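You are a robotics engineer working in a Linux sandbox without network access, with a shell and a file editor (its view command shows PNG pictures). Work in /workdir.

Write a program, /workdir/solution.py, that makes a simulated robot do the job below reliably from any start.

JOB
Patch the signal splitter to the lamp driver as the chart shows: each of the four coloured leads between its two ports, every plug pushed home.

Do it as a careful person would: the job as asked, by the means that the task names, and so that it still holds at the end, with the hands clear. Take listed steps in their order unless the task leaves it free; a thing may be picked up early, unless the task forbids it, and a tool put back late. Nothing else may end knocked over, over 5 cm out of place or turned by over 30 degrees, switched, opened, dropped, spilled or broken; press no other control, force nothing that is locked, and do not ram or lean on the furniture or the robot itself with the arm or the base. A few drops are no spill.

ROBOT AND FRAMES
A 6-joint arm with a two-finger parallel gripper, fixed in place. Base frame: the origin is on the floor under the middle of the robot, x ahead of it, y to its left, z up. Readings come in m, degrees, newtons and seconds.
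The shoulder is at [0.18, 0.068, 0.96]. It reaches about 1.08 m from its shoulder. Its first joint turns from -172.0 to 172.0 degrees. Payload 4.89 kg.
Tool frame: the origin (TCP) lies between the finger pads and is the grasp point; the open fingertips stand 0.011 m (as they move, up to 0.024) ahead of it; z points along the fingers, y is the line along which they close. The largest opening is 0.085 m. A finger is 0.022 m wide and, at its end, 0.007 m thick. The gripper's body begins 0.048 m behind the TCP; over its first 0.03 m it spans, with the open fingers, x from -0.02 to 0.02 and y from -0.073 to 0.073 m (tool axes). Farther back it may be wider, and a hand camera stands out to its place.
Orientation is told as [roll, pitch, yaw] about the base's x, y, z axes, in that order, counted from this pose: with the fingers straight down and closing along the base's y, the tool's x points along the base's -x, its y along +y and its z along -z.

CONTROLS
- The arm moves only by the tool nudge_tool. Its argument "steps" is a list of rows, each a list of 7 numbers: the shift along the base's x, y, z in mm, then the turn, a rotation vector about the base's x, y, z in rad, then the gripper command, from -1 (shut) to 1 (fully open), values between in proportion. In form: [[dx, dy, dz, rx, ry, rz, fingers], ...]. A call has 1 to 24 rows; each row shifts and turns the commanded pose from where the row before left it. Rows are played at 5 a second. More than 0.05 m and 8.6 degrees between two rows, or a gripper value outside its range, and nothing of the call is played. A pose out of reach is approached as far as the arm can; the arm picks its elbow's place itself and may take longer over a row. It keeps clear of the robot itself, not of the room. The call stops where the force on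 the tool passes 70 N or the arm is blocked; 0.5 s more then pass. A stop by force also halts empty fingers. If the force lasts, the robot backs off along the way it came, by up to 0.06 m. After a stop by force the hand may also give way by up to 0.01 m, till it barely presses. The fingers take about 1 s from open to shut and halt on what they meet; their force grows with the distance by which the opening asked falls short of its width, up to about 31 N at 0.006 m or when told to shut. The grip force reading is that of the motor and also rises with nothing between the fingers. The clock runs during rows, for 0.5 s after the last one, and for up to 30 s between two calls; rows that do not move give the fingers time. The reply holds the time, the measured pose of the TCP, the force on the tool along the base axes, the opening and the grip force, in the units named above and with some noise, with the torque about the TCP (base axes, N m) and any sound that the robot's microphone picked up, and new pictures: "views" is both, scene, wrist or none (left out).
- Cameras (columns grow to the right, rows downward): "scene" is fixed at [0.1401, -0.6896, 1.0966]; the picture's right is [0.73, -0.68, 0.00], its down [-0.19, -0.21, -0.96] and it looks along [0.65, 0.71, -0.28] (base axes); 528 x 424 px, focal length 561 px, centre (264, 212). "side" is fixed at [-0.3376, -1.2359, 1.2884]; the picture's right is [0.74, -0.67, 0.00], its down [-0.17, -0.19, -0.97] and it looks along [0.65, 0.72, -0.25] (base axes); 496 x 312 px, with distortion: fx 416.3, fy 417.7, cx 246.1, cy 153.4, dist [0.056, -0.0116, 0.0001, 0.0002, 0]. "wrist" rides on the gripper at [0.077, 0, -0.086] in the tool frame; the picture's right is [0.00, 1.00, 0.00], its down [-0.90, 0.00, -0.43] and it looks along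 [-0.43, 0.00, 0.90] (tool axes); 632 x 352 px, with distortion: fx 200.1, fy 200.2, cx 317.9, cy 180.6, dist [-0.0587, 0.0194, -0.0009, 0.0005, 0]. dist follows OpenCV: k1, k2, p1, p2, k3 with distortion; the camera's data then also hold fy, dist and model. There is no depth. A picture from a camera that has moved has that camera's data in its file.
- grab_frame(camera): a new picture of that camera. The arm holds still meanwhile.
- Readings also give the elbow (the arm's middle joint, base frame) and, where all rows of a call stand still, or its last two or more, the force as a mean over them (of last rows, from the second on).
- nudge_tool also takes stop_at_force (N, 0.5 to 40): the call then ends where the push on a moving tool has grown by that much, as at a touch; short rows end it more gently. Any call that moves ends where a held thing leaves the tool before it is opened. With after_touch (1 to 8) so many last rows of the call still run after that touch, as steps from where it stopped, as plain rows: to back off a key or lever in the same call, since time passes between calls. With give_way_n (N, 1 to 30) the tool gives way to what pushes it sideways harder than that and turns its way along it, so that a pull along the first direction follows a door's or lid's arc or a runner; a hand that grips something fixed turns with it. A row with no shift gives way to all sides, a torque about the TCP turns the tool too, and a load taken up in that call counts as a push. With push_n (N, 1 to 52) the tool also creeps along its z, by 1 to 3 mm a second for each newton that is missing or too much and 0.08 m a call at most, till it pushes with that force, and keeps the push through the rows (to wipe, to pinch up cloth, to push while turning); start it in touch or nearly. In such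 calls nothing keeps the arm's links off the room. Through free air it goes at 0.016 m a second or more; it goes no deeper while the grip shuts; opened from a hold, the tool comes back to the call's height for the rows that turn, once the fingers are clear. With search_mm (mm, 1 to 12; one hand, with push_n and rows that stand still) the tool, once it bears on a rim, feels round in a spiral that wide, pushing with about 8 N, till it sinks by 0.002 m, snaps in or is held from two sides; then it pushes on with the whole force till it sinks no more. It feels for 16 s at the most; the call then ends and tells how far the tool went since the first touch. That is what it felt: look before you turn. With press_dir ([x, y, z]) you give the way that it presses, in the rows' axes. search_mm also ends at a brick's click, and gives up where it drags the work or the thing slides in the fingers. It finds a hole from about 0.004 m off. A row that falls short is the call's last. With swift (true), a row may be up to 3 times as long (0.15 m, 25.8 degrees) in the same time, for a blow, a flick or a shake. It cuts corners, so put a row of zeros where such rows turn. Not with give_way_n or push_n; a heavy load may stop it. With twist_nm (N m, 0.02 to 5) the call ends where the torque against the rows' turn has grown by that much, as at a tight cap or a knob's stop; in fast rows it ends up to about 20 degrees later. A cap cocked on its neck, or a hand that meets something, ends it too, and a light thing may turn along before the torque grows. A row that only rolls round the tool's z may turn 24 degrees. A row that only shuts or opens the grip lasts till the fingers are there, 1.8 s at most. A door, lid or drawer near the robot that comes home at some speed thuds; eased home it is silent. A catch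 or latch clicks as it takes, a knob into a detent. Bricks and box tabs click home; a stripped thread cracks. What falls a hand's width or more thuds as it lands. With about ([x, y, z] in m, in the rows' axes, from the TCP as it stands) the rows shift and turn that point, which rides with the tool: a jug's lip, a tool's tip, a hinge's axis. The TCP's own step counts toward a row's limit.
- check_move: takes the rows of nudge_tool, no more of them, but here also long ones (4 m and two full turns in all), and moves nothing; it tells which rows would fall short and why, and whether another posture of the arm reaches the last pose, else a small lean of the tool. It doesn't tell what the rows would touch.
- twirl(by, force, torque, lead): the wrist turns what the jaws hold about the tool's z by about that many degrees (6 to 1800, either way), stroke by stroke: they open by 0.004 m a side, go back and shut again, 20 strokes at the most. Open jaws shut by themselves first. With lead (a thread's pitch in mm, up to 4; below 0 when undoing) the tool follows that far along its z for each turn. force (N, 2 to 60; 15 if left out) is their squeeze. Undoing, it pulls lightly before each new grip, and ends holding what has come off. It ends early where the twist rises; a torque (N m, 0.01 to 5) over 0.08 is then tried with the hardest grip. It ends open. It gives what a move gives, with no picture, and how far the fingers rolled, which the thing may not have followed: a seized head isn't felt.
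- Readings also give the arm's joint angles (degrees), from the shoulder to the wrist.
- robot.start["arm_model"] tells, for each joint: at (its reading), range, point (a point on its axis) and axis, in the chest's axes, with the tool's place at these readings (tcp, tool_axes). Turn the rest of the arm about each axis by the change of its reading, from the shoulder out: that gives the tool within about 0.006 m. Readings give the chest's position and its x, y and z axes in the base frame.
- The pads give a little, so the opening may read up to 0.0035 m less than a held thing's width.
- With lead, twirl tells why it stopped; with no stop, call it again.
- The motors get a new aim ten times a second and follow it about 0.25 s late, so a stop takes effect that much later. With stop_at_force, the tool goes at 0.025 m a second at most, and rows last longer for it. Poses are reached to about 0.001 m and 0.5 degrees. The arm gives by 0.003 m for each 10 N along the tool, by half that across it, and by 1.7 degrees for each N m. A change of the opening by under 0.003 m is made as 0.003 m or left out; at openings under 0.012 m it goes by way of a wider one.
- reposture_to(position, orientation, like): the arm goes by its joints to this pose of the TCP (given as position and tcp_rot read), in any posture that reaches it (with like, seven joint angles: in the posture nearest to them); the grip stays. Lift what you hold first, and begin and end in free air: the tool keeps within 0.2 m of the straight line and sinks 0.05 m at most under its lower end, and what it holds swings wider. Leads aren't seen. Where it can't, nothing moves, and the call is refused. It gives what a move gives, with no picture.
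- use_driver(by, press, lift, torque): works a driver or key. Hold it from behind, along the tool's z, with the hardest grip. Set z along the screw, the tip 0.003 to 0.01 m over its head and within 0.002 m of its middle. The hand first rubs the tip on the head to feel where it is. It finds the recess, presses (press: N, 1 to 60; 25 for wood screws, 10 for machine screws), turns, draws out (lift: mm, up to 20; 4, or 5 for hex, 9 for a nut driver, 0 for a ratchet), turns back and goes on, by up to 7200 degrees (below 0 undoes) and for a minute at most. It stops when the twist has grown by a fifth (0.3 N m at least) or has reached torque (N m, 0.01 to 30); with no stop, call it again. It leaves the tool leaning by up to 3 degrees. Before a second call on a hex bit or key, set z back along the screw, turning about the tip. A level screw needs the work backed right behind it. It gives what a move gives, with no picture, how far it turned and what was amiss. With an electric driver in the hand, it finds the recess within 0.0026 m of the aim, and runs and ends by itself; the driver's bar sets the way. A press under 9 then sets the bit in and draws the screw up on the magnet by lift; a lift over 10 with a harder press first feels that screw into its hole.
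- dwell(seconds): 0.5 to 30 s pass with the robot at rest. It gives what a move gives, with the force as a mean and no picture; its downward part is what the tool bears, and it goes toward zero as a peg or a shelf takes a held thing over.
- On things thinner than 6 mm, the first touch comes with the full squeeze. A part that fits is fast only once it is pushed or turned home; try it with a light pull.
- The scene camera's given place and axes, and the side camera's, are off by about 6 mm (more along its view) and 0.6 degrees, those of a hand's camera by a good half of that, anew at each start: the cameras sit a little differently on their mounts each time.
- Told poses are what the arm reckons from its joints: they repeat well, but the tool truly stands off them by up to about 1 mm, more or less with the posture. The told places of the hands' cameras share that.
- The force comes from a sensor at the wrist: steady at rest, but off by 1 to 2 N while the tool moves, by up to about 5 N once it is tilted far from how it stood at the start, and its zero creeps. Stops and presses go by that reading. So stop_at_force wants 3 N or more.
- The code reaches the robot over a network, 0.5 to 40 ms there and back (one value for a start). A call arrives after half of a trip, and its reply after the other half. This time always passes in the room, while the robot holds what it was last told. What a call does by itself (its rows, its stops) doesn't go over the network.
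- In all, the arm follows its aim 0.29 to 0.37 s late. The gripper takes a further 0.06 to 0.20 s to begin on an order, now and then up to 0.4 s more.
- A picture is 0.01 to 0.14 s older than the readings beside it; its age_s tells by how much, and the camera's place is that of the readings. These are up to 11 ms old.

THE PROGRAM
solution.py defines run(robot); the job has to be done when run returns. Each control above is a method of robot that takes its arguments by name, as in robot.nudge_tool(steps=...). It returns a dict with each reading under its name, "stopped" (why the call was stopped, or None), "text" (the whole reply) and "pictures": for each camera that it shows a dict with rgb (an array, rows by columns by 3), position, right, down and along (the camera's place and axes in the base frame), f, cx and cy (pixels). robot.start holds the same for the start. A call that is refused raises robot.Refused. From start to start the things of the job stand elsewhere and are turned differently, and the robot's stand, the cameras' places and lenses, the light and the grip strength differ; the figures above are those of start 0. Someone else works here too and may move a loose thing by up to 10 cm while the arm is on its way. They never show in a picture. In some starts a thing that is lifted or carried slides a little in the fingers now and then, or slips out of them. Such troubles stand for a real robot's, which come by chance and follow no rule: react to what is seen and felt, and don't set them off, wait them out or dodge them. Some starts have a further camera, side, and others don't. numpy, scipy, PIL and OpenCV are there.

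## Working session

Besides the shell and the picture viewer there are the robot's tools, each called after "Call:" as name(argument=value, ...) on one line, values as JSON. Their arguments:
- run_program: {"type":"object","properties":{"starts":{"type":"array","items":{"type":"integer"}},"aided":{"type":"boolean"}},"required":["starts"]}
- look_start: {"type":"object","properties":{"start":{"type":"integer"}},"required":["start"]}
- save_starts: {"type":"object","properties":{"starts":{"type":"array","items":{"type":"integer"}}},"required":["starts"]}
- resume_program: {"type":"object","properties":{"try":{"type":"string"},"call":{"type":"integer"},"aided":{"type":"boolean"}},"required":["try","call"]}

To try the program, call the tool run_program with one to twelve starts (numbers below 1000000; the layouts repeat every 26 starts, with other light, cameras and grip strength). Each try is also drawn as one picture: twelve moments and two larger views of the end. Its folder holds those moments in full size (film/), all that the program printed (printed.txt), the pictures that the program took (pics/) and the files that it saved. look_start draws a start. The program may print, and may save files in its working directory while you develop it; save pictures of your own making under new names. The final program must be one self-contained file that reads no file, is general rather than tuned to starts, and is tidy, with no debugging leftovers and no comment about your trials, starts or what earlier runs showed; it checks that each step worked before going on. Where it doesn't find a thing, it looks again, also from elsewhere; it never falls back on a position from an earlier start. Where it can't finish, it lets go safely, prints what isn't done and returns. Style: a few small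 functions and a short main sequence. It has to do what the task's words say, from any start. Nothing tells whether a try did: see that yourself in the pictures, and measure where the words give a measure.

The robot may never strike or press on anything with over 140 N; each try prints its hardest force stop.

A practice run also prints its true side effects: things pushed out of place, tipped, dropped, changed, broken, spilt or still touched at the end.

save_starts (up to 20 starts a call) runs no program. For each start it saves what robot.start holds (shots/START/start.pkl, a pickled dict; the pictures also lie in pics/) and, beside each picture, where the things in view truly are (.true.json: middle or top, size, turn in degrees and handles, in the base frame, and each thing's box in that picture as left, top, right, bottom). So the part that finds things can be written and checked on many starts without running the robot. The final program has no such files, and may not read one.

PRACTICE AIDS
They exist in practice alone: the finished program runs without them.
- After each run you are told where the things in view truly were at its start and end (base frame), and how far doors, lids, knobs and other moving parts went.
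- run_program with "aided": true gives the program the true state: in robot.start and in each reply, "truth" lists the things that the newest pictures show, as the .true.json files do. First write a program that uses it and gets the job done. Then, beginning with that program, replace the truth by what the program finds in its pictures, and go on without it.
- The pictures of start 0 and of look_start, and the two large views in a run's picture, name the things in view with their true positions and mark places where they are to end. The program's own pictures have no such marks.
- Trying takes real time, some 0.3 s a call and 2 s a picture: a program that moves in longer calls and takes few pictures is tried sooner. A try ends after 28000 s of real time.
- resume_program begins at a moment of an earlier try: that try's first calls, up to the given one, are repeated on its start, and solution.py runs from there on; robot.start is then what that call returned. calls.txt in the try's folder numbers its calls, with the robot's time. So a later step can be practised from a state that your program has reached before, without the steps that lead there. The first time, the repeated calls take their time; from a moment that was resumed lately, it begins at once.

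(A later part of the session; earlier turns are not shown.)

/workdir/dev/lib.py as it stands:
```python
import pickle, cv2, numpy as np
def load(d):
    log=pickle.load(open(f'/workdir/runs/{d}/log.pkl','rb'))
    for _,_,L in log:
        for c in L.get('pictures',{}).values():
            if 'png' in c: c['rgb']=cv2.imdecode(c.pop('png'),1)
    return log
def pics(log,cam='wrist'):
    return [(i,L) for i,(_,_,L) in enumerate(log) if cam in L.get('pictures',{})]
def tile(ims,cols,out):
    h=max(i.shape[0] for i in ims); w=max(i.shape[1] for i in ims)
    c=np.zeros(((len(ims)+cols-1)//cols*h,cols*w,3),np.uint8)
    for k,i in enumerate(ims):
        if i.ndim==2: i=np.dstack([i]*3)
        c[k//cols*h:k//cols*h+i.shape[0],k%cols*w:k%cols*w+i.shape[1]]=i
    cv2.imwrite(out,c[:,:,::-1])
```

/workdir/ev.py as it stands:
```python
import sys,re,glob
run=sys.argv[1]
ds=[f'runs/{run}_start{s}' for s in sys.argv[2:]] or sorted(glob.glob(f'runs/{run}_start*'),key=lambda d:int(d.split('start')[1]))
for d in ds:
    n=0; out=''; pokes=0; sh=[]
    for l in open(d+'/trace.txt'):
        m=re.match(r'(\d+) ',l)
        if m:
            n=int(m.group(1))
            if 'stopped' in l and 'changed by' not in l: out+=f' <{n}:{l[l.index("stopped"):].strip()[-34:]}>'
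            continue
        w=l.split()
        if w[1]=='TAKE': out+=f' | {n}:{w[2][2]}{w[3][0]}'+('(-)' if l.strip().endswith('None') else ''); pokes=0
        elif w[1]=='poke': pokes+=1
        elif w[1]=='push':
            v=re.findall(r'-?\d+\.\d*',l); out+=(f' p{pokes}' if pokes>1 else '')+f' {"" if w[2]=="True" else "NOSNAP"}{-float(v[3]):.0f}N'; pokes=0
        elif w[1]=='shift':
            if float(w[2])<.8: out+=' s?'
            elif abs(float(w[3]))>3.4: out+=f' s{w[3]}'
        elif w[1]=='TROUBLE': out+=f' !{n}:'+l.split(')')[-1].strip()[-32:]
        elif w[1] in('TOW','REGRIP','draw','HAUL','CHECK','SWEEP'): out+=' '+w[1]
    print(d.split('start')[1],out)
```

```bash
cd /workdir && python3 ev.py 015 | cut -c1-900; cat tr.py vw.py
```

```text
51  | 16:g1 s-3.5 13N | 38:g0 !40:rs met something on the way down | 44:g0 !46:rs met something on the way down | 50:g0 TOW | 63:g0 draw 10N | 83:y1 SWEEP !93:the lead caught on something | 103:r0 SWEEP s-3.7 14N | 135:r1 NOSNAP23N s-4.0 REGRIP 24N | 170:y0 draw !205:the pin did not find the hole | 212:y0 !246:the pin did not find the hole | 253:y1 s-3.7 19N | 274:y0 TOW | 287:y0 s-3.7 14N | 306:b0(-) !306: blue plug could not be made out | 308:b1(-) !308: blue plug could not be made out | 310:b0(-) !310: blue plug could not be made out | 312:b1(-) !312: blue plug could not be made out | 314:b0(-) !314: blue plug could not be made out | 316:b1(-) !316: blue plug could not be made out | 318:b0(-) !318: blue plug could not be made out | 320:b1(-) !320: blue plug could not be made out | 322:b0(-) !322: blue plug could not be made out | 324:b1(-) !324: blue plug could not be made out | 326:b
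54  | 16:g1 SWEEP 10N | 49:g0 s-3.7 8N | 69:y0 15N | 90:y1 14N | 110:r1 16N | 130:r0 16N | 150:b0 14N | 171:b1 10N CHECK
55  | 16:g1 SWEEP 17N | 50:g0 14N | 72:r0 SWEEP 12N | 105:r1 17N | 126:b1 24N | 149:b0 18N | 170:y1 SWEEP !180:the lead caught on something | 190:y0 10N | 209:y1 draw 23N CHECK
57  | 16:g1 SWEEP s-3.7 !64:the pin did not find the hole | 71:y0 SWEEP 12N | 105:y1 11N | 125:g0 25N | 149:g1 12N | 169:b1 12N | 189:b0 draw 23N | 214:r0 9N | 235:r1 9N CHECK
58  | 16:g0 SWEEP 12N | 50:g1 18N | 73:r0 9N | 93:r1 9N | 112:y0 SWEEP p3 20N | 158:y1 17N | 179:b0 10N | 199:b1 16N CHECK
59  | 16:y0 SWEEP 21N | 52:y1 draw 13N | 75:g1 SWEEP 20N | 111:g0 14N | 133:r1(-) TOW | 147:r0 24N | 174:r1(-) HAUL SWEEP 26N | 212:r1 14N | 232:b0 14N | 254:b1 17N CHECK
61  | 16:g1 SWEEP 18N | 51:g0 17N | 74:y0 SWEEP 17N | 108:y1 draw 19N | 130:r0 9N | 149:r1 14N | 169:b0 14N | 190:b1 26N CHECK
63  | 16:y0 14N | 37:y1 draw 17N | 59:g0 draw 10N | 79:g1 18N | 102:r0 14N | 123:r1 24N | 145:b1 16N | 166:b0 10N CHECK
64  | 16:y1 SWEEP 9N | 49:y0 !51:rs met something on the way down | 55:y0 !57:rs met something on the way down | 61:y0 TOW | 73:y0 draw 12N | 94:g0(-) !94:s no room to take the green lead | 97:g0(-) !97:s no room to take the green lead | 100:b1 16N | 122:b0 10N | 141:r0 24N | 165:r1 12N | 185:g1(-) !185:s no room to take the green lead | 188:g1(-) !188:s no room to take the green lead | 191:g1(-) !191:s no room to take the green lead | 194:g0(-) !194:green plug could not be made out | 197:g1(-) !197:s no room to take the green lead | 203:g0(-) !203:s no room to take the green lead | 206:g1(-) !206:s no room to take the green lead | 209:g0(-) !209:green plug could not be made out | 212:g1(-) !212:s no room to take the green lead | 215:g0(-) !215:green plug could not be made out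 | 218:g1(-) !218:s no room to take the green lead | 224:g0(-) !224:s no room to take the green lead | 227:g1(-) 
67  | 16:g1 SWEEP 12N | 50:g0 draw 10N | 71:y0 SWEEP 20N | 105:y1 16N | 126:r1 14N | 146:r0 18N | 166:b1 15N | 187:b0 12N CHECK
75  | 16:y0 SWEEP 17N | 50:y1 15N | 71:g1 11N | 90:g0 16N | 112:r0 27N | 135:r1 14N | 156:b0 16N | 178:b1 15N CHECK
76  | 16:g1 SWEEP !64:the pin did not find the hole | 71:y0 11N | 91:y1 draw 14N | 113:g0 15N | 135:g1 12N | 154:r0 17N | 175:r1 draw 14N | 196:b1 11N | 216:b0 12N CHECK
import sys,re
d,a,b=sys.argv[1],int(sys.argv[2]),int(sys.argv[3]); n=0
for l in open(f'runs/{d}/trace.txt'):
    m=re.match(r'(\d+) ',l)
    if m: n=int(m.group(1))
    if a<=n<=b: print(re.sub(r' +',' ',l.rstrip().replace(', ',' ').replace("'",'').replace('nudge ','').replace('stop_at_force: ','f').replace('views: wrist','V').replace('{}',''))[:190])
# usage: vw.py cols scale half run_start:idx[,idx..] ...   (nearest picture at or before idx; half=0: whole picture)
import sys; sys.path.insert(0,'dev')
from lib import *
cols,sc,h=int(sys.argv[1]),float(sys.argv[2]),int(sys.argv[3]); ims=[]
for a in sys.argv[4:]:
    d,ii=a.split(':'); log=load(d.replace('_','_start')); P=[i for i,_ in pics(log)]
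    for i in map(int,ii.split(',')):
        i=max(j for j in P if j<=i); im=log[i][2]['pictures']['wrist']['rgb']
        if h: im=im[max(0,190-h):190+h,318-h:318+h]
        im=cv2.resize(im[::-1,::-1],None,fx=sc,fy=sc,interpolation=cv2.INTER_CUBIC if sc>1 else cv2.INTER_AREA); cv2.putText(im,f'{d}:{i}',(5,15),0,.5,(0,255,255),1); ims.append(im)
tile(ims,cols,'v/a.png')
```

View /workdir/runs/015_start51/film.png

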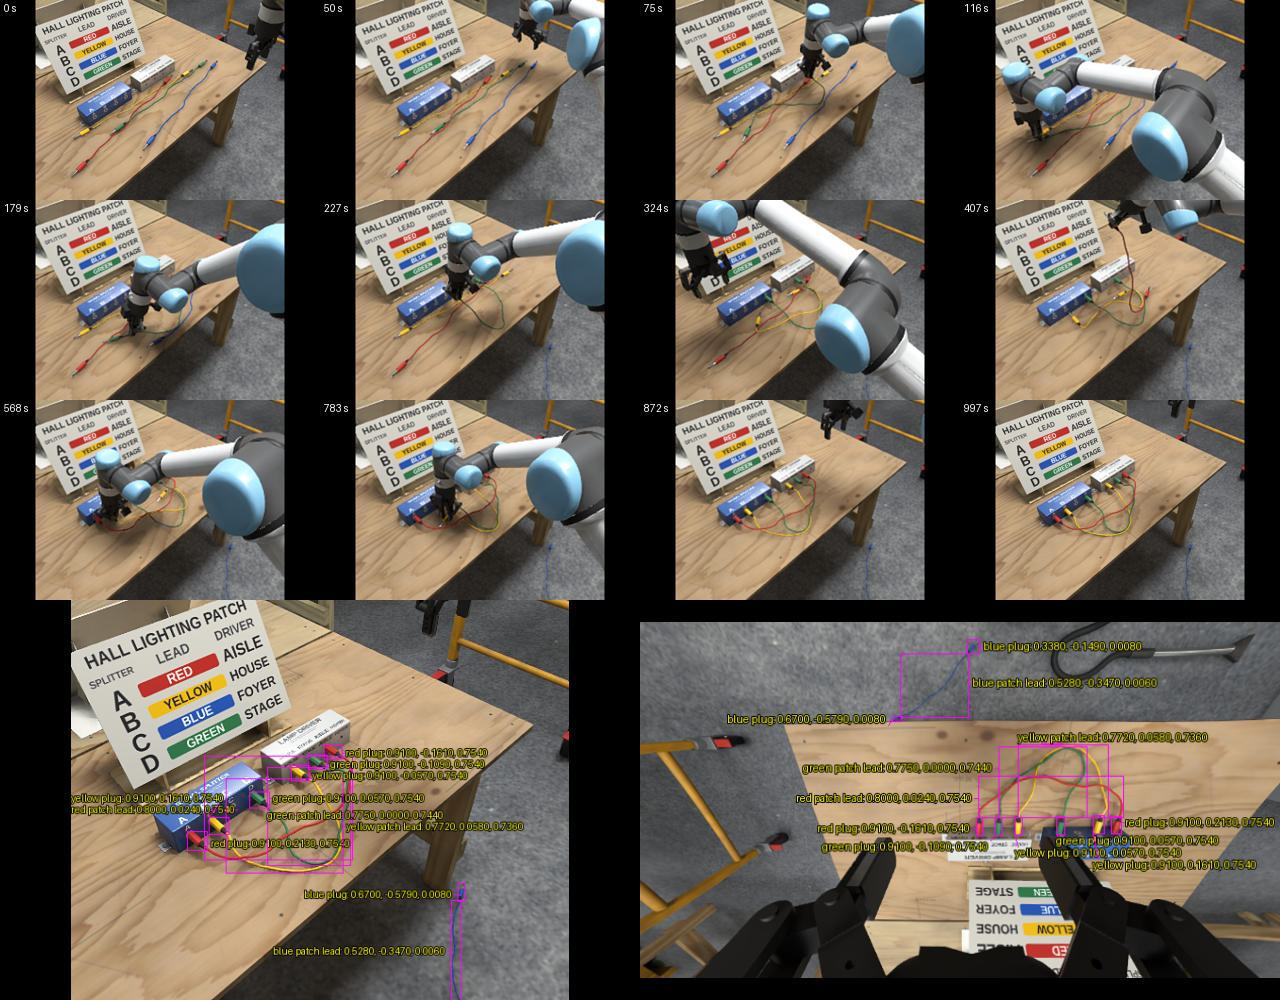

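```bash
cd /workdir && python3 tr.py 015_start51 14 104 | cut -c1-170; python3 vw.py 2 1 0 015_51:15,37,49,62,63,70,78,82
```

```text
14 9 [ 68.7 199.5 -43.8] g1.00 {V} -> 35.7 [0.7872 0.1998 1.005] [-0.2 0.4 -0.4] [0.3 -1.1 0.2] [0.18 0.02 0.01] 0.0853 0.0
15 13 [ -0.4 -400.5 0.3] g1.00 {V} -> 39.1 [0.7868 -0.2011 1.0054] [0.2 0.0 0.1] [-0.4 0.7 -0.6] [-0.08 -0.06 0.01] 0.0853 0.0
 # choose [(0.1 (red 0)) (6.9 (red 1)) (0.8 (yellow 0)) (0.8 (yellow 1)) (2.0 (blue 0)) (3.8 (blue 1)) (1.6 (green 0)) (0.0 (green 1))]
16 14 [ 66. -187.4 -164.3] g1.00 {V} -> 49.9 [0.8527 -0.3885 0.8408] [0.1 -8.2 -90.1] [0.3 0.2 0.2] [-0.02 0.04 0.02] 0.0853 0.1
 # TAKE (green 1) Spot(score=0.9586433172225952 place=array([ 0.8548 -0.3687 0.7276]) yaw=275.0) (0.0 8)
17 5 [ 1.4 28.4 -16.2] g-0.39 -> 52.9 [0.854 -0.3601 0.8242] [0.0 -8.2 -84.8] [1.0 0.0 0.1] [0.01 0.12 -0.03] 0.0264 0.0
18 16 [ 0.1 0. -77.8] g-0.39 {f6} -> 56.8 [0.8541 -0.3604 0.7465] [-0.3 -7.9 -85.0] [1.4 -0.2 1.4] [0.07 0.19 -0.02] 0.0264 0.1
19 3 [0. 0. 0.] g-1.00 -> 58.7 [0.8541 -0.3603 0.7464] [-0.3 -7.9 -85.0] [1.1 -0.3 1.4] [0.09 0.14 0.0] 0.0155 32.6
20 16 [ 0. 0. 78.2] g-1.00 {f9} -> 62.6 [0.8542 -0.3596 0.8244] [-0.3 -8.0 -85.0] [-0.5 0.8 0.0] [-0.08 -0.09 0.02] 0.0155 32.8
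21 2 [-9.1 0. 0. ] g-1.00 {f9} -> 63.8 [0.8453 -0.36 0.8242] [-0.2 -8.0 -85.0] [0.7 0.3 -0.2] [-0.02 0.1 0.0] 0.0155 33.1
22 24 [ 0. 117.8 0.2] g-1.00 {f9} -> 69.3 [0.8455 -0.242 0.8244] [-0.3 -7.9 -44.9] [-0.4 -0.5 0.1] [0.04 -0.05 0.03] 0.0155 33.2
23 24 [ 0. 117.8 0.2] g-1.00 {f9} -> 74.8 [0.8455 -0.1245 0.8237] [-0.3 -7.8 -5.0] [-0.5 -0.6 -0.4] [0.09 -0.09 0.02] 0.0155 32.8
24 3 [ 0. 14.7 0. ] g-1.00 {f9} -> 76.2 [0.8455 -0.1096 0.8244] [-0.3 -7.9 0.1] [-1.1 -0.4 -0.7] [0.05 -0.18 0.02] 0.0155 33.0
25 13 [ -0.1 -0.1 -52.7] g-1.00 {f9 V} -> 79.5 [0.845 -0.1104 0.7715] [0.1 -8.2 0.0] [-0.7 -0.1 -0.7] [0.03 -0.12 0.01] 0.0155 32.9
 # shift 1.81 -3.5 0.79
26 3 [12.9 0.7 0.2] g-1.00 -> 80.9 [0.8581 -0.1095 0.772] [0.1 -8.1 0.0] [-0.6 0.4 -1.0] [-0.05 -0.1 -0.02] 0.0155 32.7
27 12 [22.8 -0.2 -0.3] g-1.00 {f15} -> 84.0 [0.8799 -0.1095 0.7719] [0.0 -8.0 -0.1] [-5.2 -0.5 0.5] [-0.07 -0.09 -0.06] 0.0155 32.7
 # poke 0.0 0.0 [15. 0.2 0.2]
28 4 [14. -0. 0.] g-1.00 -> 85.6 [0.891 -0.1096 0.7722] [0.0 -7.6 -0.1] [-12.7 -1.5 0.6] [-0.03 0.11 -0.06] 0.0155 32.7
29 1 [ 2. -0. 0.] g-1.00 -> 86.5 [0.8931 -0.1098 0.7725] [0.1 -7.7 0.0] [-13.1 -0.1 1.1] [-0.01 0.05 -0.01] 0.0155 33.2
30 1 [ 2. -0. 0.] g-1.00 -> 87.4 [0.8951 -0.1095 0.7722] [0.1 -7.6 0.0] [-13.4 0.7 2.2] [-0.08 0.05 -0.02] 0.0155 32.9 snap
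 # push True [21.5 0. 0. ] [-13.4 0.7 2.2]
31 1 [ 3. -0. 0.] g-1.00 -> 88.3 [0.8953 -0.1095 0.7722] [0.1 -7.4 0.0] [-22.5 -0.6 3.6] [-0.05 0.11 -0.03] 0.0155 33.2
32 2 [-6.7 0. 0. ] g-1.00 -> 89.5 [0.8951 -0.1095 0.7719] [0.1 -7.9 0.0] [-1.4 0.0 -0.8] [-0.05 -0.01 -0.04] 0.0155 32.6
33 3 [0. 0. 0.] g-0.39 -> 91.2 [0.8951 -0.1095 0.7719] [0.1 -7.9 0.0] [-1.0 1.0 -0.1] [-0.14 -0.13 -0.01] 0.0264 0.1
34 3 [ 0. 0. 52.7] g-0.39 -> 92.5 [0.8954 -0.1093 0.8245] [0.0 -7.9 0.0] [0.4 -0.1 0.4] [0.05 0.04 0.0] 0.0264 0.0
35 4 [-0.6 -0.4 0.1] g-0.39 {V} -> 94.1 [0.8947 -0.1103 0.8248] [0.1 -7.9 0.0] [0.7 0.1 -0.4] [0.0 0.07 -0.01] 0.0264 0.0
 # shift 1.92 1.0 1.0
36 8 [-107.9 -90.4 180.5] g1.00 {V} -> 96.5 [0.7868 -0.2004 1.0056] [0.2 -0.1 0.0] [-0.3 -0.3 0.6] [0.06 -0.06 0.0] 0.0853 0.1
37 12 [ 0.2 399.7 -0.3] g1.00 {V} -> 99.7 [0.7865 0.1999 1.0054] [-0.1 -0.1 -0.1] [0.0 -0.2 0.1] [0.04 -0.02 0.01] 0.0853 0.1
 # choose [(0.1 (red 0)) (6.9 (red 1)) (6.0 (yellow 0)) (-0.1 (yellow 1)) (2.0 (blue 0)) (3.8 (blue 1)) (-5.0 (green 0))]
38 10 [ 116.5 118.6 -164.3] g1.00 {V} -> 109.5 [0.9033 0.3188 0.8415] [-0.2 -8.0 59.9] [-0.7 -1.3 0.3] [0.19 -0.1 0.0] 0.0853 0.0
 # TAKE (green 0) Spot(score=1.0342347621917725 place=array([0.8921 0.3013 0.7276]) yaw=65.0) (2.795329542160034 0)
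39 6 [-11.7 -18.4 -16.9] g-0.39 -> 112.6 [0.892 0.3002 0.8245] [0.4 0.0 64.9] [-0.1 -0.4 0.2] [0.08 -0.03 0.01] 0.026 0.0
40 16 [ -0.4 0.2 -75.1] g-0.39 {f6} -> 116.5 [0.892 0.2999 0.7593] [-0.1 0.2 64.9] [-0.2 -0.1 1.3] [0.0 -0.02 0.0] 0.026 0.0 stopped in row 16: the force on the tool chan
 # TROUBLE (green 0) the fingers met something on the way down
41 4 [ 0. 0. 65.3] g-0.39 -> 118.0 [0.8919 0.3001 0.8245] [-0.2 0.1 65.4] [0.0 -0.3 0.0] [0.04 -0.01 0.01] 0.026 0.1
42 11 [-13.6 -20.8 158.4] g1.00 {V} -> 120.3 [0.8794 0.2828 0.9466] [1.1 5.8 14.4] [0.1 -0.5 0.4] [0.08 0.0 0.01] 0.0849 0.1
43 17 [ -1.5 -563.5 36.3] g1.00 {V} -> 124.2 [0.8764 -0.2341 0.9787] [-0.1 7.8 1.3] [-0.3 -0.3 0.7] [0.04 -0.04 0.02] 0.0849 0.0
 # choose [(0.1 (red 0)) (6.9 (red 1)) (6.0 (yellow 0)) (-0.8 (yellow 1)) (2.0 (blue 0)) (3.8 (blue 1)) (-3.5 (green 0))]
44 17 [ 23.5 554. -137.6] g1.00 {V} -> 135.3 [0.9003 0.3199 0.8411] [0.0 -8.3 69.9] [0.5 -1.6 -0.8] [0.26 0.06 0.04] 0.0849 0.1
 # TAKE (green 0) Spot(score=1.0027586221694946 place=array([0.8921 0.3013 0.7276]) yaw=65.0) (2.8484363269805906 0)
45 6 [ -8.6 -19.5 -16.5] g-0.39 -> 138.4 [0.8915 0.3 0.8249] [-0.2 0.2 65.0] [0.7 -0.7 -0.1] [0.12 0.08 0.01] 0.0267 0.0
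46 16 [ 0.2 0.4 -75.5] g-0.39 {f6} -> 142.2 [0.8922 0.3005 0.7595] [0.2 0.1 65.0] [-1.3 -0.5 0.4] [0.05 -0.19 0.02] 0.0267 0.0 stopped in row 16: the force on the tool ch
 # TROUBLE (green 0) the fingers met something on the way down
47 4 [ 0. 0. 65.1] g-0.39 -> 143.7 [0.8919 0.3005 0.8245] [0.2 0.1 65.0] [-0.4 -0.1 -0.6] [0.03 -0.06 0.01] 0.0267 0.1
48 11 [-177.1 -181.1 217.1] g1.00 {V} -> 146.7 [0.7146 0.1197 1.0415] [0.1 -6.3 0.0] [-0.3 -0.3 -0.9] [0.06 -0.05 0.01] 0.0853 0.0
49 9 [ 0. -240.3 0.1] g1.00 {V} -> 149.3 [0.7142 -0.1208 1.0414] [-0.2 -6.0 0.1] [-0.9 0.8 -1.0] [-0.1 -0.16 0.0] 0.0853 0.0
 # choose [(0.1 (red 0)) (6.9 (red 1)) (0.8 (yellow 0)) (-0.8 (yellow 1)) (2.0 (blue 0)) (3.8 (blue 1)) (-2.0 (green 0))]
50 15 [ 188.7 439.3 -200.3] g1.00 {V} -> 160.5 [0.9028 0.3185 0.8413] [0.2 -7.7 59.8] [-1.3 -0.9 -0.7] [0.17 -0.2 -0.01] 0.0853 0.1
 # TAKE (green 0) Spot(score=1.0317186117172241 place=array([0.892 0.3013 0.7276]) yaw=65.0) (2.8046717357635496 0)
51 4 [-31.2 -59.5 -0.2] g1.00 {V} -> 163.2 [0.8716 0.2593 0.841] [0.0 -8.2 73.0] [0.5 0.1 -0.1] [0.0 0.06 0.02] 0.0853 0.1
 # TOW (green 0) [0.892 0.3013 0.7276] [0.865 0.2368 0.7456] [-0.0996 -0.0836 0. ]
52 5 [ -6.6 -22.5 -16.4] g-0.39 -> 165.1 [0.8649 0.2365 0.8246] [-0.2 -15.1 72.4] [-0.1 -0.7 -0.9] [0.13 -0.01 0.01] 0.0257 0.1
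53 16 [ 0.1 0.3 -79. ] g-0.39 {f6} -> 169.0 [0.8652 0.2364 0.7462] [-0.2 -15.1 72.4] [-1.7 -1.0 -0.3] [0.17 -0.23 -0.04] 0.0257 0.1
54 3 [0. 0. 0.] g-1.00 -> 170.9 [0.8652 0.2364 0.7462] [-0.2 -15.1 72.4] [-1.2 -0.7 -0.3] [0.1 -0.16 -0.02] 0.004 32.5
55 3 [ 0. 0. 12.] g-1.00 {f9} -> 172.2 [0.8656 0.2365 0.7581] [-0.2 -15.1 72.4] [-0.5 -0.6 -0.8] [0.11 -0.06 0.0] 0.004 32.6
56 24 [-88.5 -74.3 0. ] g-1.00 {f9} -> 177.8 [0.7766 0.1621 0.7581] [-0.2 -15.1 72.4] [0.1 0.2 -0.9] [0.04 -0.02 -0.01] 0.004 32.9
57 3 [-11.1 -9.3 0. ] g-1.00 {f9} -> 179.1 [0.7654 0.1525 0.7579] [-0.2 -15.1 72.4] [-0.2 -0.1 -1.3] [0.11 -0.06 0.0] 0.004 32.6
58 4 [11.5 9.6 0. ] g-1.00 {f9} -> 180.6 [0.7773 0.1624 0.7583] [-0.2 -15.1 72.4] [0.0 -0.9 -1.1] [0.17 0.02 0.03] 0.004 32.3
59 3 [0. 0. 0.] g-0.39 -> 182.4 [0.7772 0.1625 0.7583] [-0.2 -15.1 72.4] [0.1 -0.7 -1.0] [0.14 0.0 0.03] 0.026 0.0
60 4 [ 0. 0. 66.3] g-0.39 -> 183.9 [0.777 0.1625 0.8246] [-0.2 -15.1 72.4] [-0.5 -1.1 -1.4] [0.22 -0.09 0.0] 0.026 0.1
61 12 [ 10. 36.8 180.7] g1.00 {V} -> 187.0 [0.7867 0.1994 1.0059] [0.1 0.2 -0.2] [-0.4 -0.5 0.1] [0.08 -0.08 0.01] 0.0853 0.0
62 13 [ 0.1 -400.1 -0.6] g1.00 {V} -> 190.5 [0.7869 -0.2014 1.0043] [0.0 -0.1 0.3] [-0.4 0.1 -0.1] [-0.01 -0.07 0.02] 0.0853 0.1
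 # choose [(0.1 (red 0)) (6.9 (red 1)) (0.8 (yellow 0)) (-0.1 (yellow 1)) (2.6 (blue 0)) (4.9 (blue 1)) (-0.5 (green 0))]
63 14 [ 24.6 449.9 -163.2] g1.00 {V} -> 201.2 [0.8119 0.249 0.8414] [0.2 -7.9 49.8] [-0.3 0.1 -0.6] [0.01 -0.06 0.0] 0.0853 0.1
 # TAKE (green 0) Spot(score=1.0135046243667603 place=array([0.7978 0.2313 0.7276]) yaw=50.0) (0.30786008 8)
64 5 [-22.9 -28.1 -16.8] g-0.39 -> 204.1 [0.789 0.2209 0.8248] [-0.1 -8.0 49.9] [0.1 -0.7 -0.8] [0.12 0.02 0.03] 0.0257 0.2
65 16 [ 0. -0. -78.4] g-0.39 {f6} -> 208.0 [0.789 0.2208 0.746] [-0.1 -8.0 50.4] [-0.2 -0.6 -0.8] [0.11 -0.05 0.02] 0.0257 0.0
66 3 [0. 0. 0.] g-1.00 -> 209.8 [0.789 0.2208 0.746] [-0.1 -8.0 50.4] [-0.6 -0.6 -0.5] [0.13 -0.08 0.02] 0.0155 32.1
 # draw out
67 14 [-41.8 -49.8 3. ] g-1.00 {f9} -> 213.3 [0.7473 0.1706 0.7487] [-0.1 -8.0 50.4] [-0.4 0.1 -0.8] [0.02 -0.07 0.01] 0.0155 32.8
68 16 [ 0. 0. 75.9] g-1.00 {f9} -> 217.2 [0.7473 0.1709 0.8241] [-0.1 -7.9 50.4] [-0.6 0.9 -1.1] [-0.08 -0.1 -0.01] 0.0155 33.1 thud thud
69 19 [93.1 -0. 0. ] g-1.00 {f9} -> 221.8 [0.8401 0.1705 0.8245] [-0.1 -8.0 50.4] [-0.4 -0.7 -0.5] [0.11 -0.06 0.02] 0.0155 32.9
70 23 [ 0.2 -114.2 0.1] g-1.00 {f9} -> 227.1 [0.8401 0.0555 0.8238] [0.1 -7.9 -0.1] [0.0 -0.1 -0.8] [0.03 -0.02 0.0] 0.0155 32.9
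71 13 [ 0.2 0.8 -52.2] g-1.00 {f9 V} -> 230.4 [0.8406 0.0561 0.7725] [-0.2 -8.2 -0.2] [-1.1 0.4 -0.7] [-0.02 -0.18 0.0] 0.0155 32.3
 # shift 1.74 -3.0 0.83
72 3 [11.7 0.2 -0.9] g-1.00 -> 231.8 [0.8518 0.0567 0.7721] [-0.2 -8.2 -0.2] [-0.6 0.5 -0.9] [-0.04 -0.13 0.0] 0.0155 32.9
73 12 [23.5 -0.5 -0.5] g-1.00 {f15} -> 235.0 [0.8751 0.0567 0.7721] [-0.2 -8.1 -0.2] [-3.2 -0.5 0.3] [-0.05 -0.06 -0.04] 0.0155 32.2
 # poke 0.0 0.0 [15.8 0.5 0.5]
74 4 [14. -0. 0.] g-1.00 -> 236.5 [0.8873 0.0567 0.7722] [-0.3 -7.9 -0.2] [-9.2 -1.6 1.2] [0.07 0.02 -0.04] 0.0155 32.8
75 1 [ 2. -0. 0.] g-1.00 -> 237.4 [0.8892 0.0566 0.7723] [-0.3 -7.8 -0.2] [-10.0 -1.5 0.6] [0.04 0.06 -0.04] 0.0155 32.7 snap
 # push True [27.5 0. 0. ] [-10.0 -1.5 0.6]
76 1 [ 3. -0. 0.] g-1.00 -> 238.3 [0.8894 0.0565 0.7724] [-0.3 -7.4 -0.2] [-18.7 -1.7 2.7] [-0.01 0.14 -0.02] 0.0155 32.9
77 2 [-5.6 0. 0. ] g-1.00 -> 239.5 [0.8892 0.0565 0.772] [-0.2 -7.9 -0.2] [-0.8 -0.2 -2.6] [-0.03 0.03 0.0] 0.0155 32.7
78 3 [0. 0. 0.] g-0.39 -> 241.2 [0.8892 0.0565 0.772] [-0.2 -8.0 -0.2] [-0.5 0.1 -1.7] [-0.02 -0.12 0.0] 0.0264 0.2
79 3 [ 0. 0. 52.6] g-0.39 -> 242.5 [0.8891 0.0568 0.824] [-0.2 -8.0 -0.2] [-0.7 0.4 -0.7] [-0.05 -0.13 -0.01] 0.0264 0.1
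80 4 [ 6. -0.6 0.6] g-0.39 {V} -> 244.1 [0.8956 0.0558 0.8248] [0.0 -8.2 0.2] [-0.1 0.5 -0.8] [-0.07 -0.04 0.0] 0.0264 0.0
 # shift 1.79 0.8 1.0
81 9 [-108.6 143.5 180.5] g1.00 {V} -> 246.7 [0.787 0.1999 1.0055] [-0.1 -0.1 0.1] [-0.9 -0.7 -0.7] [0.12 -0.14 0.01] 0.0853 0.0
82 13 [ -0.2 -400.6 -0.2] g1.00 {V} -> 250.1 [0.7867 -0.2008 1.0053] [0.0 0.3 -0.2] [0.0 -0.8 -0.2] [0.12 0.0 0.01] 0.0853 0.0
 # choose [(0.1 (red 0)) (6.9 (red 1)) (0.8 (yellow 0)) (-0.1 (yellow 1)) (30.0 (blue 0)) (30.0 (blue 1))]
83 15 [ 70.7 -77.4 -164.2] g1.00 {V} -> 259.6 [0.8572 -0.2792 0.8414] [0.3 -8.1 -100.1] [0.2 0.0 0.6] [0.02 0.02 0.02] 0.0853 0.1
 # TAKE (yellow 1) Spot(score=1.0119348764419556 place=array([ 0.8628 -0.2597 0.7276]) yaw=265.0) (1.4987749652288647 0)
84 6 [ 3.3 25.8 -16.8] g-0.39 -> 262.7 [0.8607 -0.2529 0.8251] [8.0 -0.2 -94.9] [-0.3 0.1 -0.1] [-0.01 -0.05 0.0] 0.0264 0.1
85 16 [ -0.2 -0.5 -77.4] g-0.39 {f6} -> 266.6 [0.8606 -0.2532 0.7478] [7.6 0.1 -94.9] [0.4 0.3 0.2] [-0.03 0.06 0.0] 0.0264 0.1
86 3 [0. 0. 0.] g-1.00 -> 268.3 [0.8606 -0.2532 0.7477] [7.6 0.1 -94.9] [0.2 0.4 0.5] [-0.04 0.04 0.0] 0.0155 32.8
87 16 [ 0. 0. 76.9] g-1.00 {f9} -> 272.3 [0.8607 -0.2532 0.8246] [7.6 0.1 -94.9] [-1.2 1.4 -0.8] [-0.18 -0.18 -0.02] 0.0155 32.6
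88 3 [-13.3 0. 0. ] g-1.00 {f9} -> 273.6 [0.8475 -0.2528 0.8253] [7.6 0.1 -94.9] [0.6 0.3 -0.6] [-0.02 0.08 0.01] 0.0155 32.6
 # SWEEP
89 24 [-3.9 95.3 71.9] g-1.00 {f9} -> 279.1 [0.8429 -0.1567 0.8972] [14.3 -8.2 -84.9] [-0.3 0.3 -1.2] [-0.11 -0.09 -0.03] 0.0155 32.4
90 24 [-3.9 95.3 71.9] g-1.00 {f9} -> 284.7 [0.838 -0.061 0.9689] [19.3 -17.5 -75.4] [0.2 1.0 -2.7] [-0.27 -0.09 -0.09] 0.0155 33.1
91 24 [-3.9 95.3 71.9] g-1.00 {f9} -> 290.2 [0.8329 0.0344 1.0405] [23.1 -27.5 -66.4] [0.1 0.7 -2.6] [-0.22 -0.14 -0.1] 0.0155 32.6
92 24 [-3.9 95.3 71.9] g-1.00 {f9} -> 295.7 [0.8283 0.1307 1.1125] [25.1 -38.2 -56.9] [0.0 0.3 -3.5] [-0.24 -0.25 -0.1] 0.0155 32.8
93 24 [-3.9 95.3 71.9] g-1.00 {f9} -> 298.9 [0.8269 0.172 1.1416] [24.9 -43.5 -51.7] [1.0 -1.9 -6.0] [-0.37 -0.15 -0.16] 0.0161 33.0 stopped in row 13: the force on the t
 # TROUBLE (yellow 1) the lead caught on something
94 4 [-17.9 0. 0. ] g-1.00 {f9} -> 300.4 [0.8093 0.1709 1.1421] [24.8 -43.5 -51.6] [0.3 -1.7 -7.4] [-0.48 -0.33 -0.22] 0.0161 32.6
95 24 [ 0. 0. -119.2] g-1.00 {f5} -> 306.0 [0.8084 0.1722 1.0236] [25.2 -43.3 -51.8] [0.1 2.0 -2.7] [-0.26 -0.25 -0.21] 0.0161 32.6
96 24 [ 0. 0. -119.2] g-1.00 {f5} -> 311.5 [0.8082 0.1721 0.9037] [25.2 -43.3 -51.9] [0.5 1.7 -2.2] [-0.21 -0.16 -0.19] 0.0161 32.4
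97 24 [ 0. 0. -119.2] g-1.00 {f5} -> 317.0 [0.8083 0.1726 0.7837] [25.2 -43.3 -51.9] [0.0 2.3 -1.5] [-0.2 -0.19 -0.17] 0.0161 32.7
98 7 [ 0. 0. -34.8] g-1.00 {f5} -> 318.5 [0.8084 0.173 0.7756] [25.9 -43.1 -52.3] [0.6 2.3 -0.3] [-0.09 -0.27 -0.13] 0.0155 32.5 stopped in row 5: the force on the tool c
99 3 [0. 0. 0.] g-0.39 -> 320.2 [0.8083 0.1715 0.7745] [25.2 -43.2 -51.8] [-0.5 1.9 -2.5] [-0.24 -0.31 -0.17] 0.0264 0.0
100 3 [ 0. 0. 50.1] g-0.39 -> 321.6 [0.8083 0.1718 0.8246] [25.2 -43.2 -51.8] [-0.9 2.8 -3.1] [-0.35 -0.41 -0.25] 0.0264 0.1
101 11 [ 70. 107.5 158.3] g1.00 {V} -> 324.2 [0.8747 0.275 0.9778] [0.3 5.4 -1.2] [0.4 -0.4 0.7] [0.06 0.04 0.01] 0.0853 0.0
102 16 [ 3.2 -555.7 5.1] g1.00 {V} -> 327.6 [0.876 -0.2315 0.9819] [0.0 7.6 0.0] [0.5 -0.2 0.9] [0.04 0.03 0.01] 0.0853 0.0
 # choose [(-0.3 (red 0)) (6.5 (red 1)) (1.5 (yellow 0)) (8.2 (yellow 1)) (30.0 (blue 0)) (30.0 (blue 1))]
103 18 [ -60.9 604.6 -140.8] g1.00 {V} -> 337.4 [0.8148 0.3737 0.8406] [0.1 -8.1 89.9] [-0.5 -1.0 0.2] [0.13 -0.1 0.0] 0.0853 0.0
 # TAKE (red 0) Spot(score=1.0114716291427612 place=array([0.8151 0.3533 0.7276]) yaw=90.0) (0.0 8)
104 5 [ 0.3 -29. -16. ] g-0.39 -> 340.3 [0.8151 0.3446 0.825] [-0.1 -7.7 89.9] [-0.1 -0.1 0.1] [0.01 -0.03 0.0] 0.0264 0.1
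```

View /workdir/v/a.png

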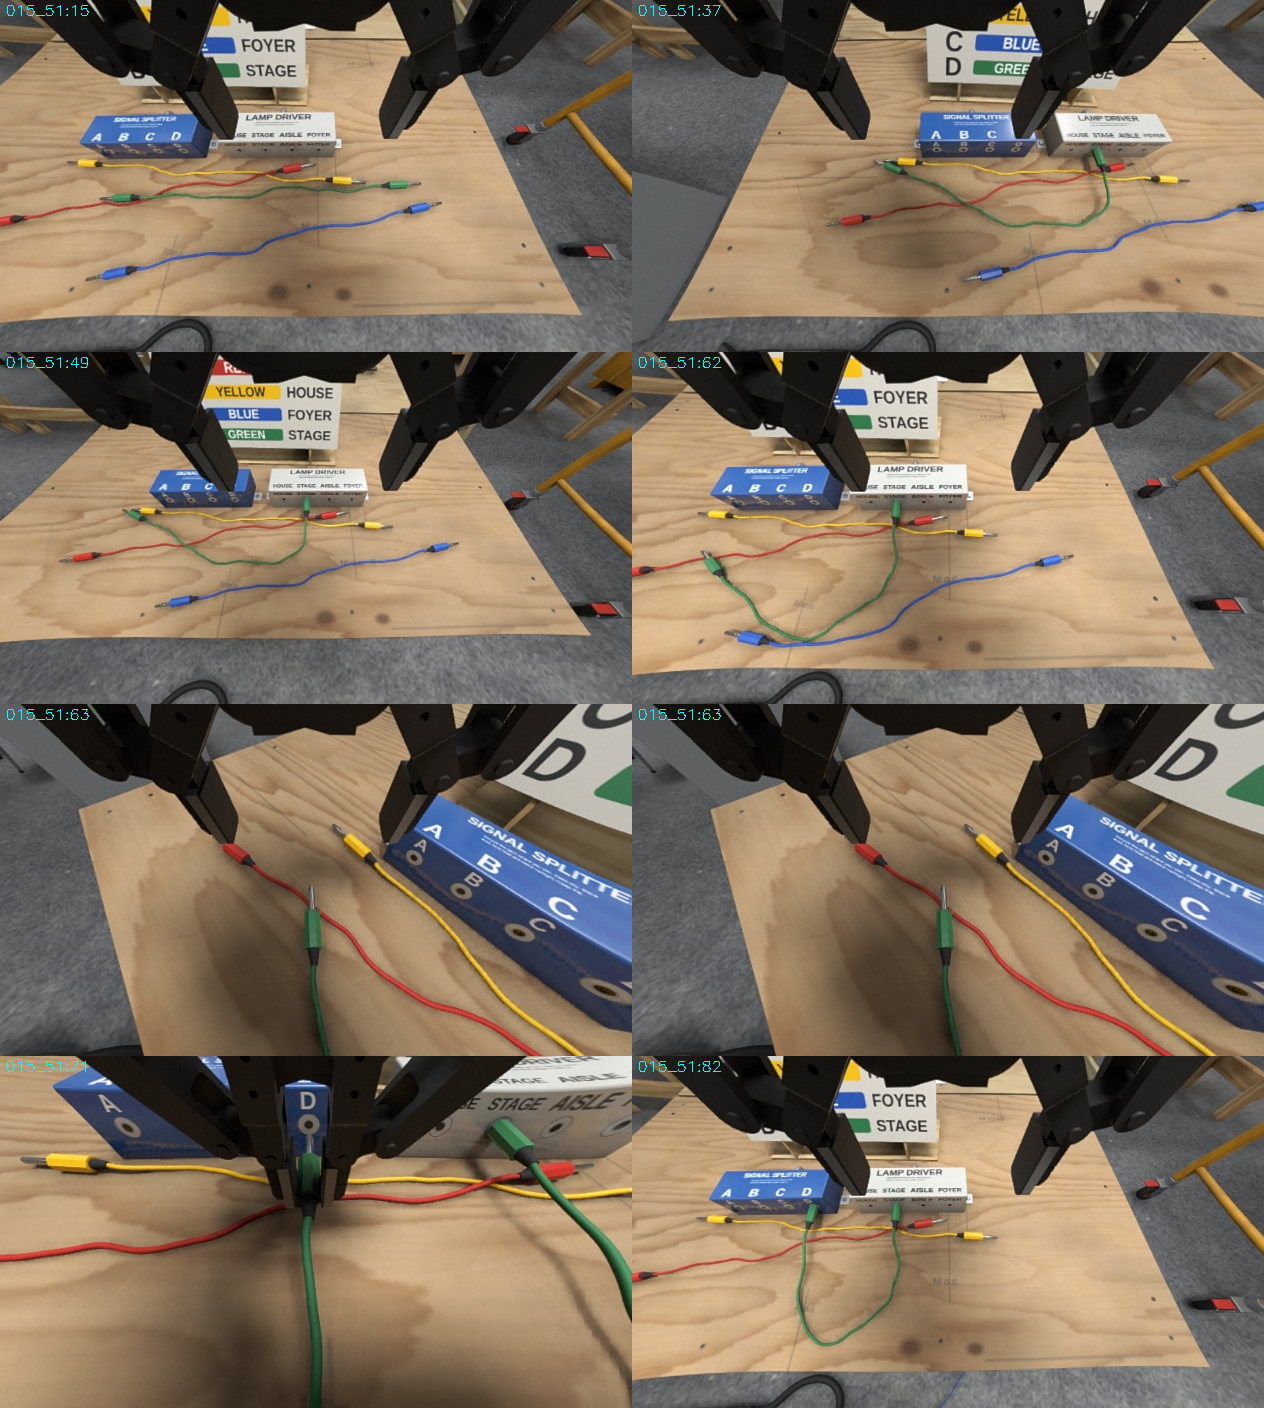

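```bash
cd /workdir && python3 vw.py 2 1 0 015_64:15,48,49,61,72,93,94,185
```

```text
(no output)
```

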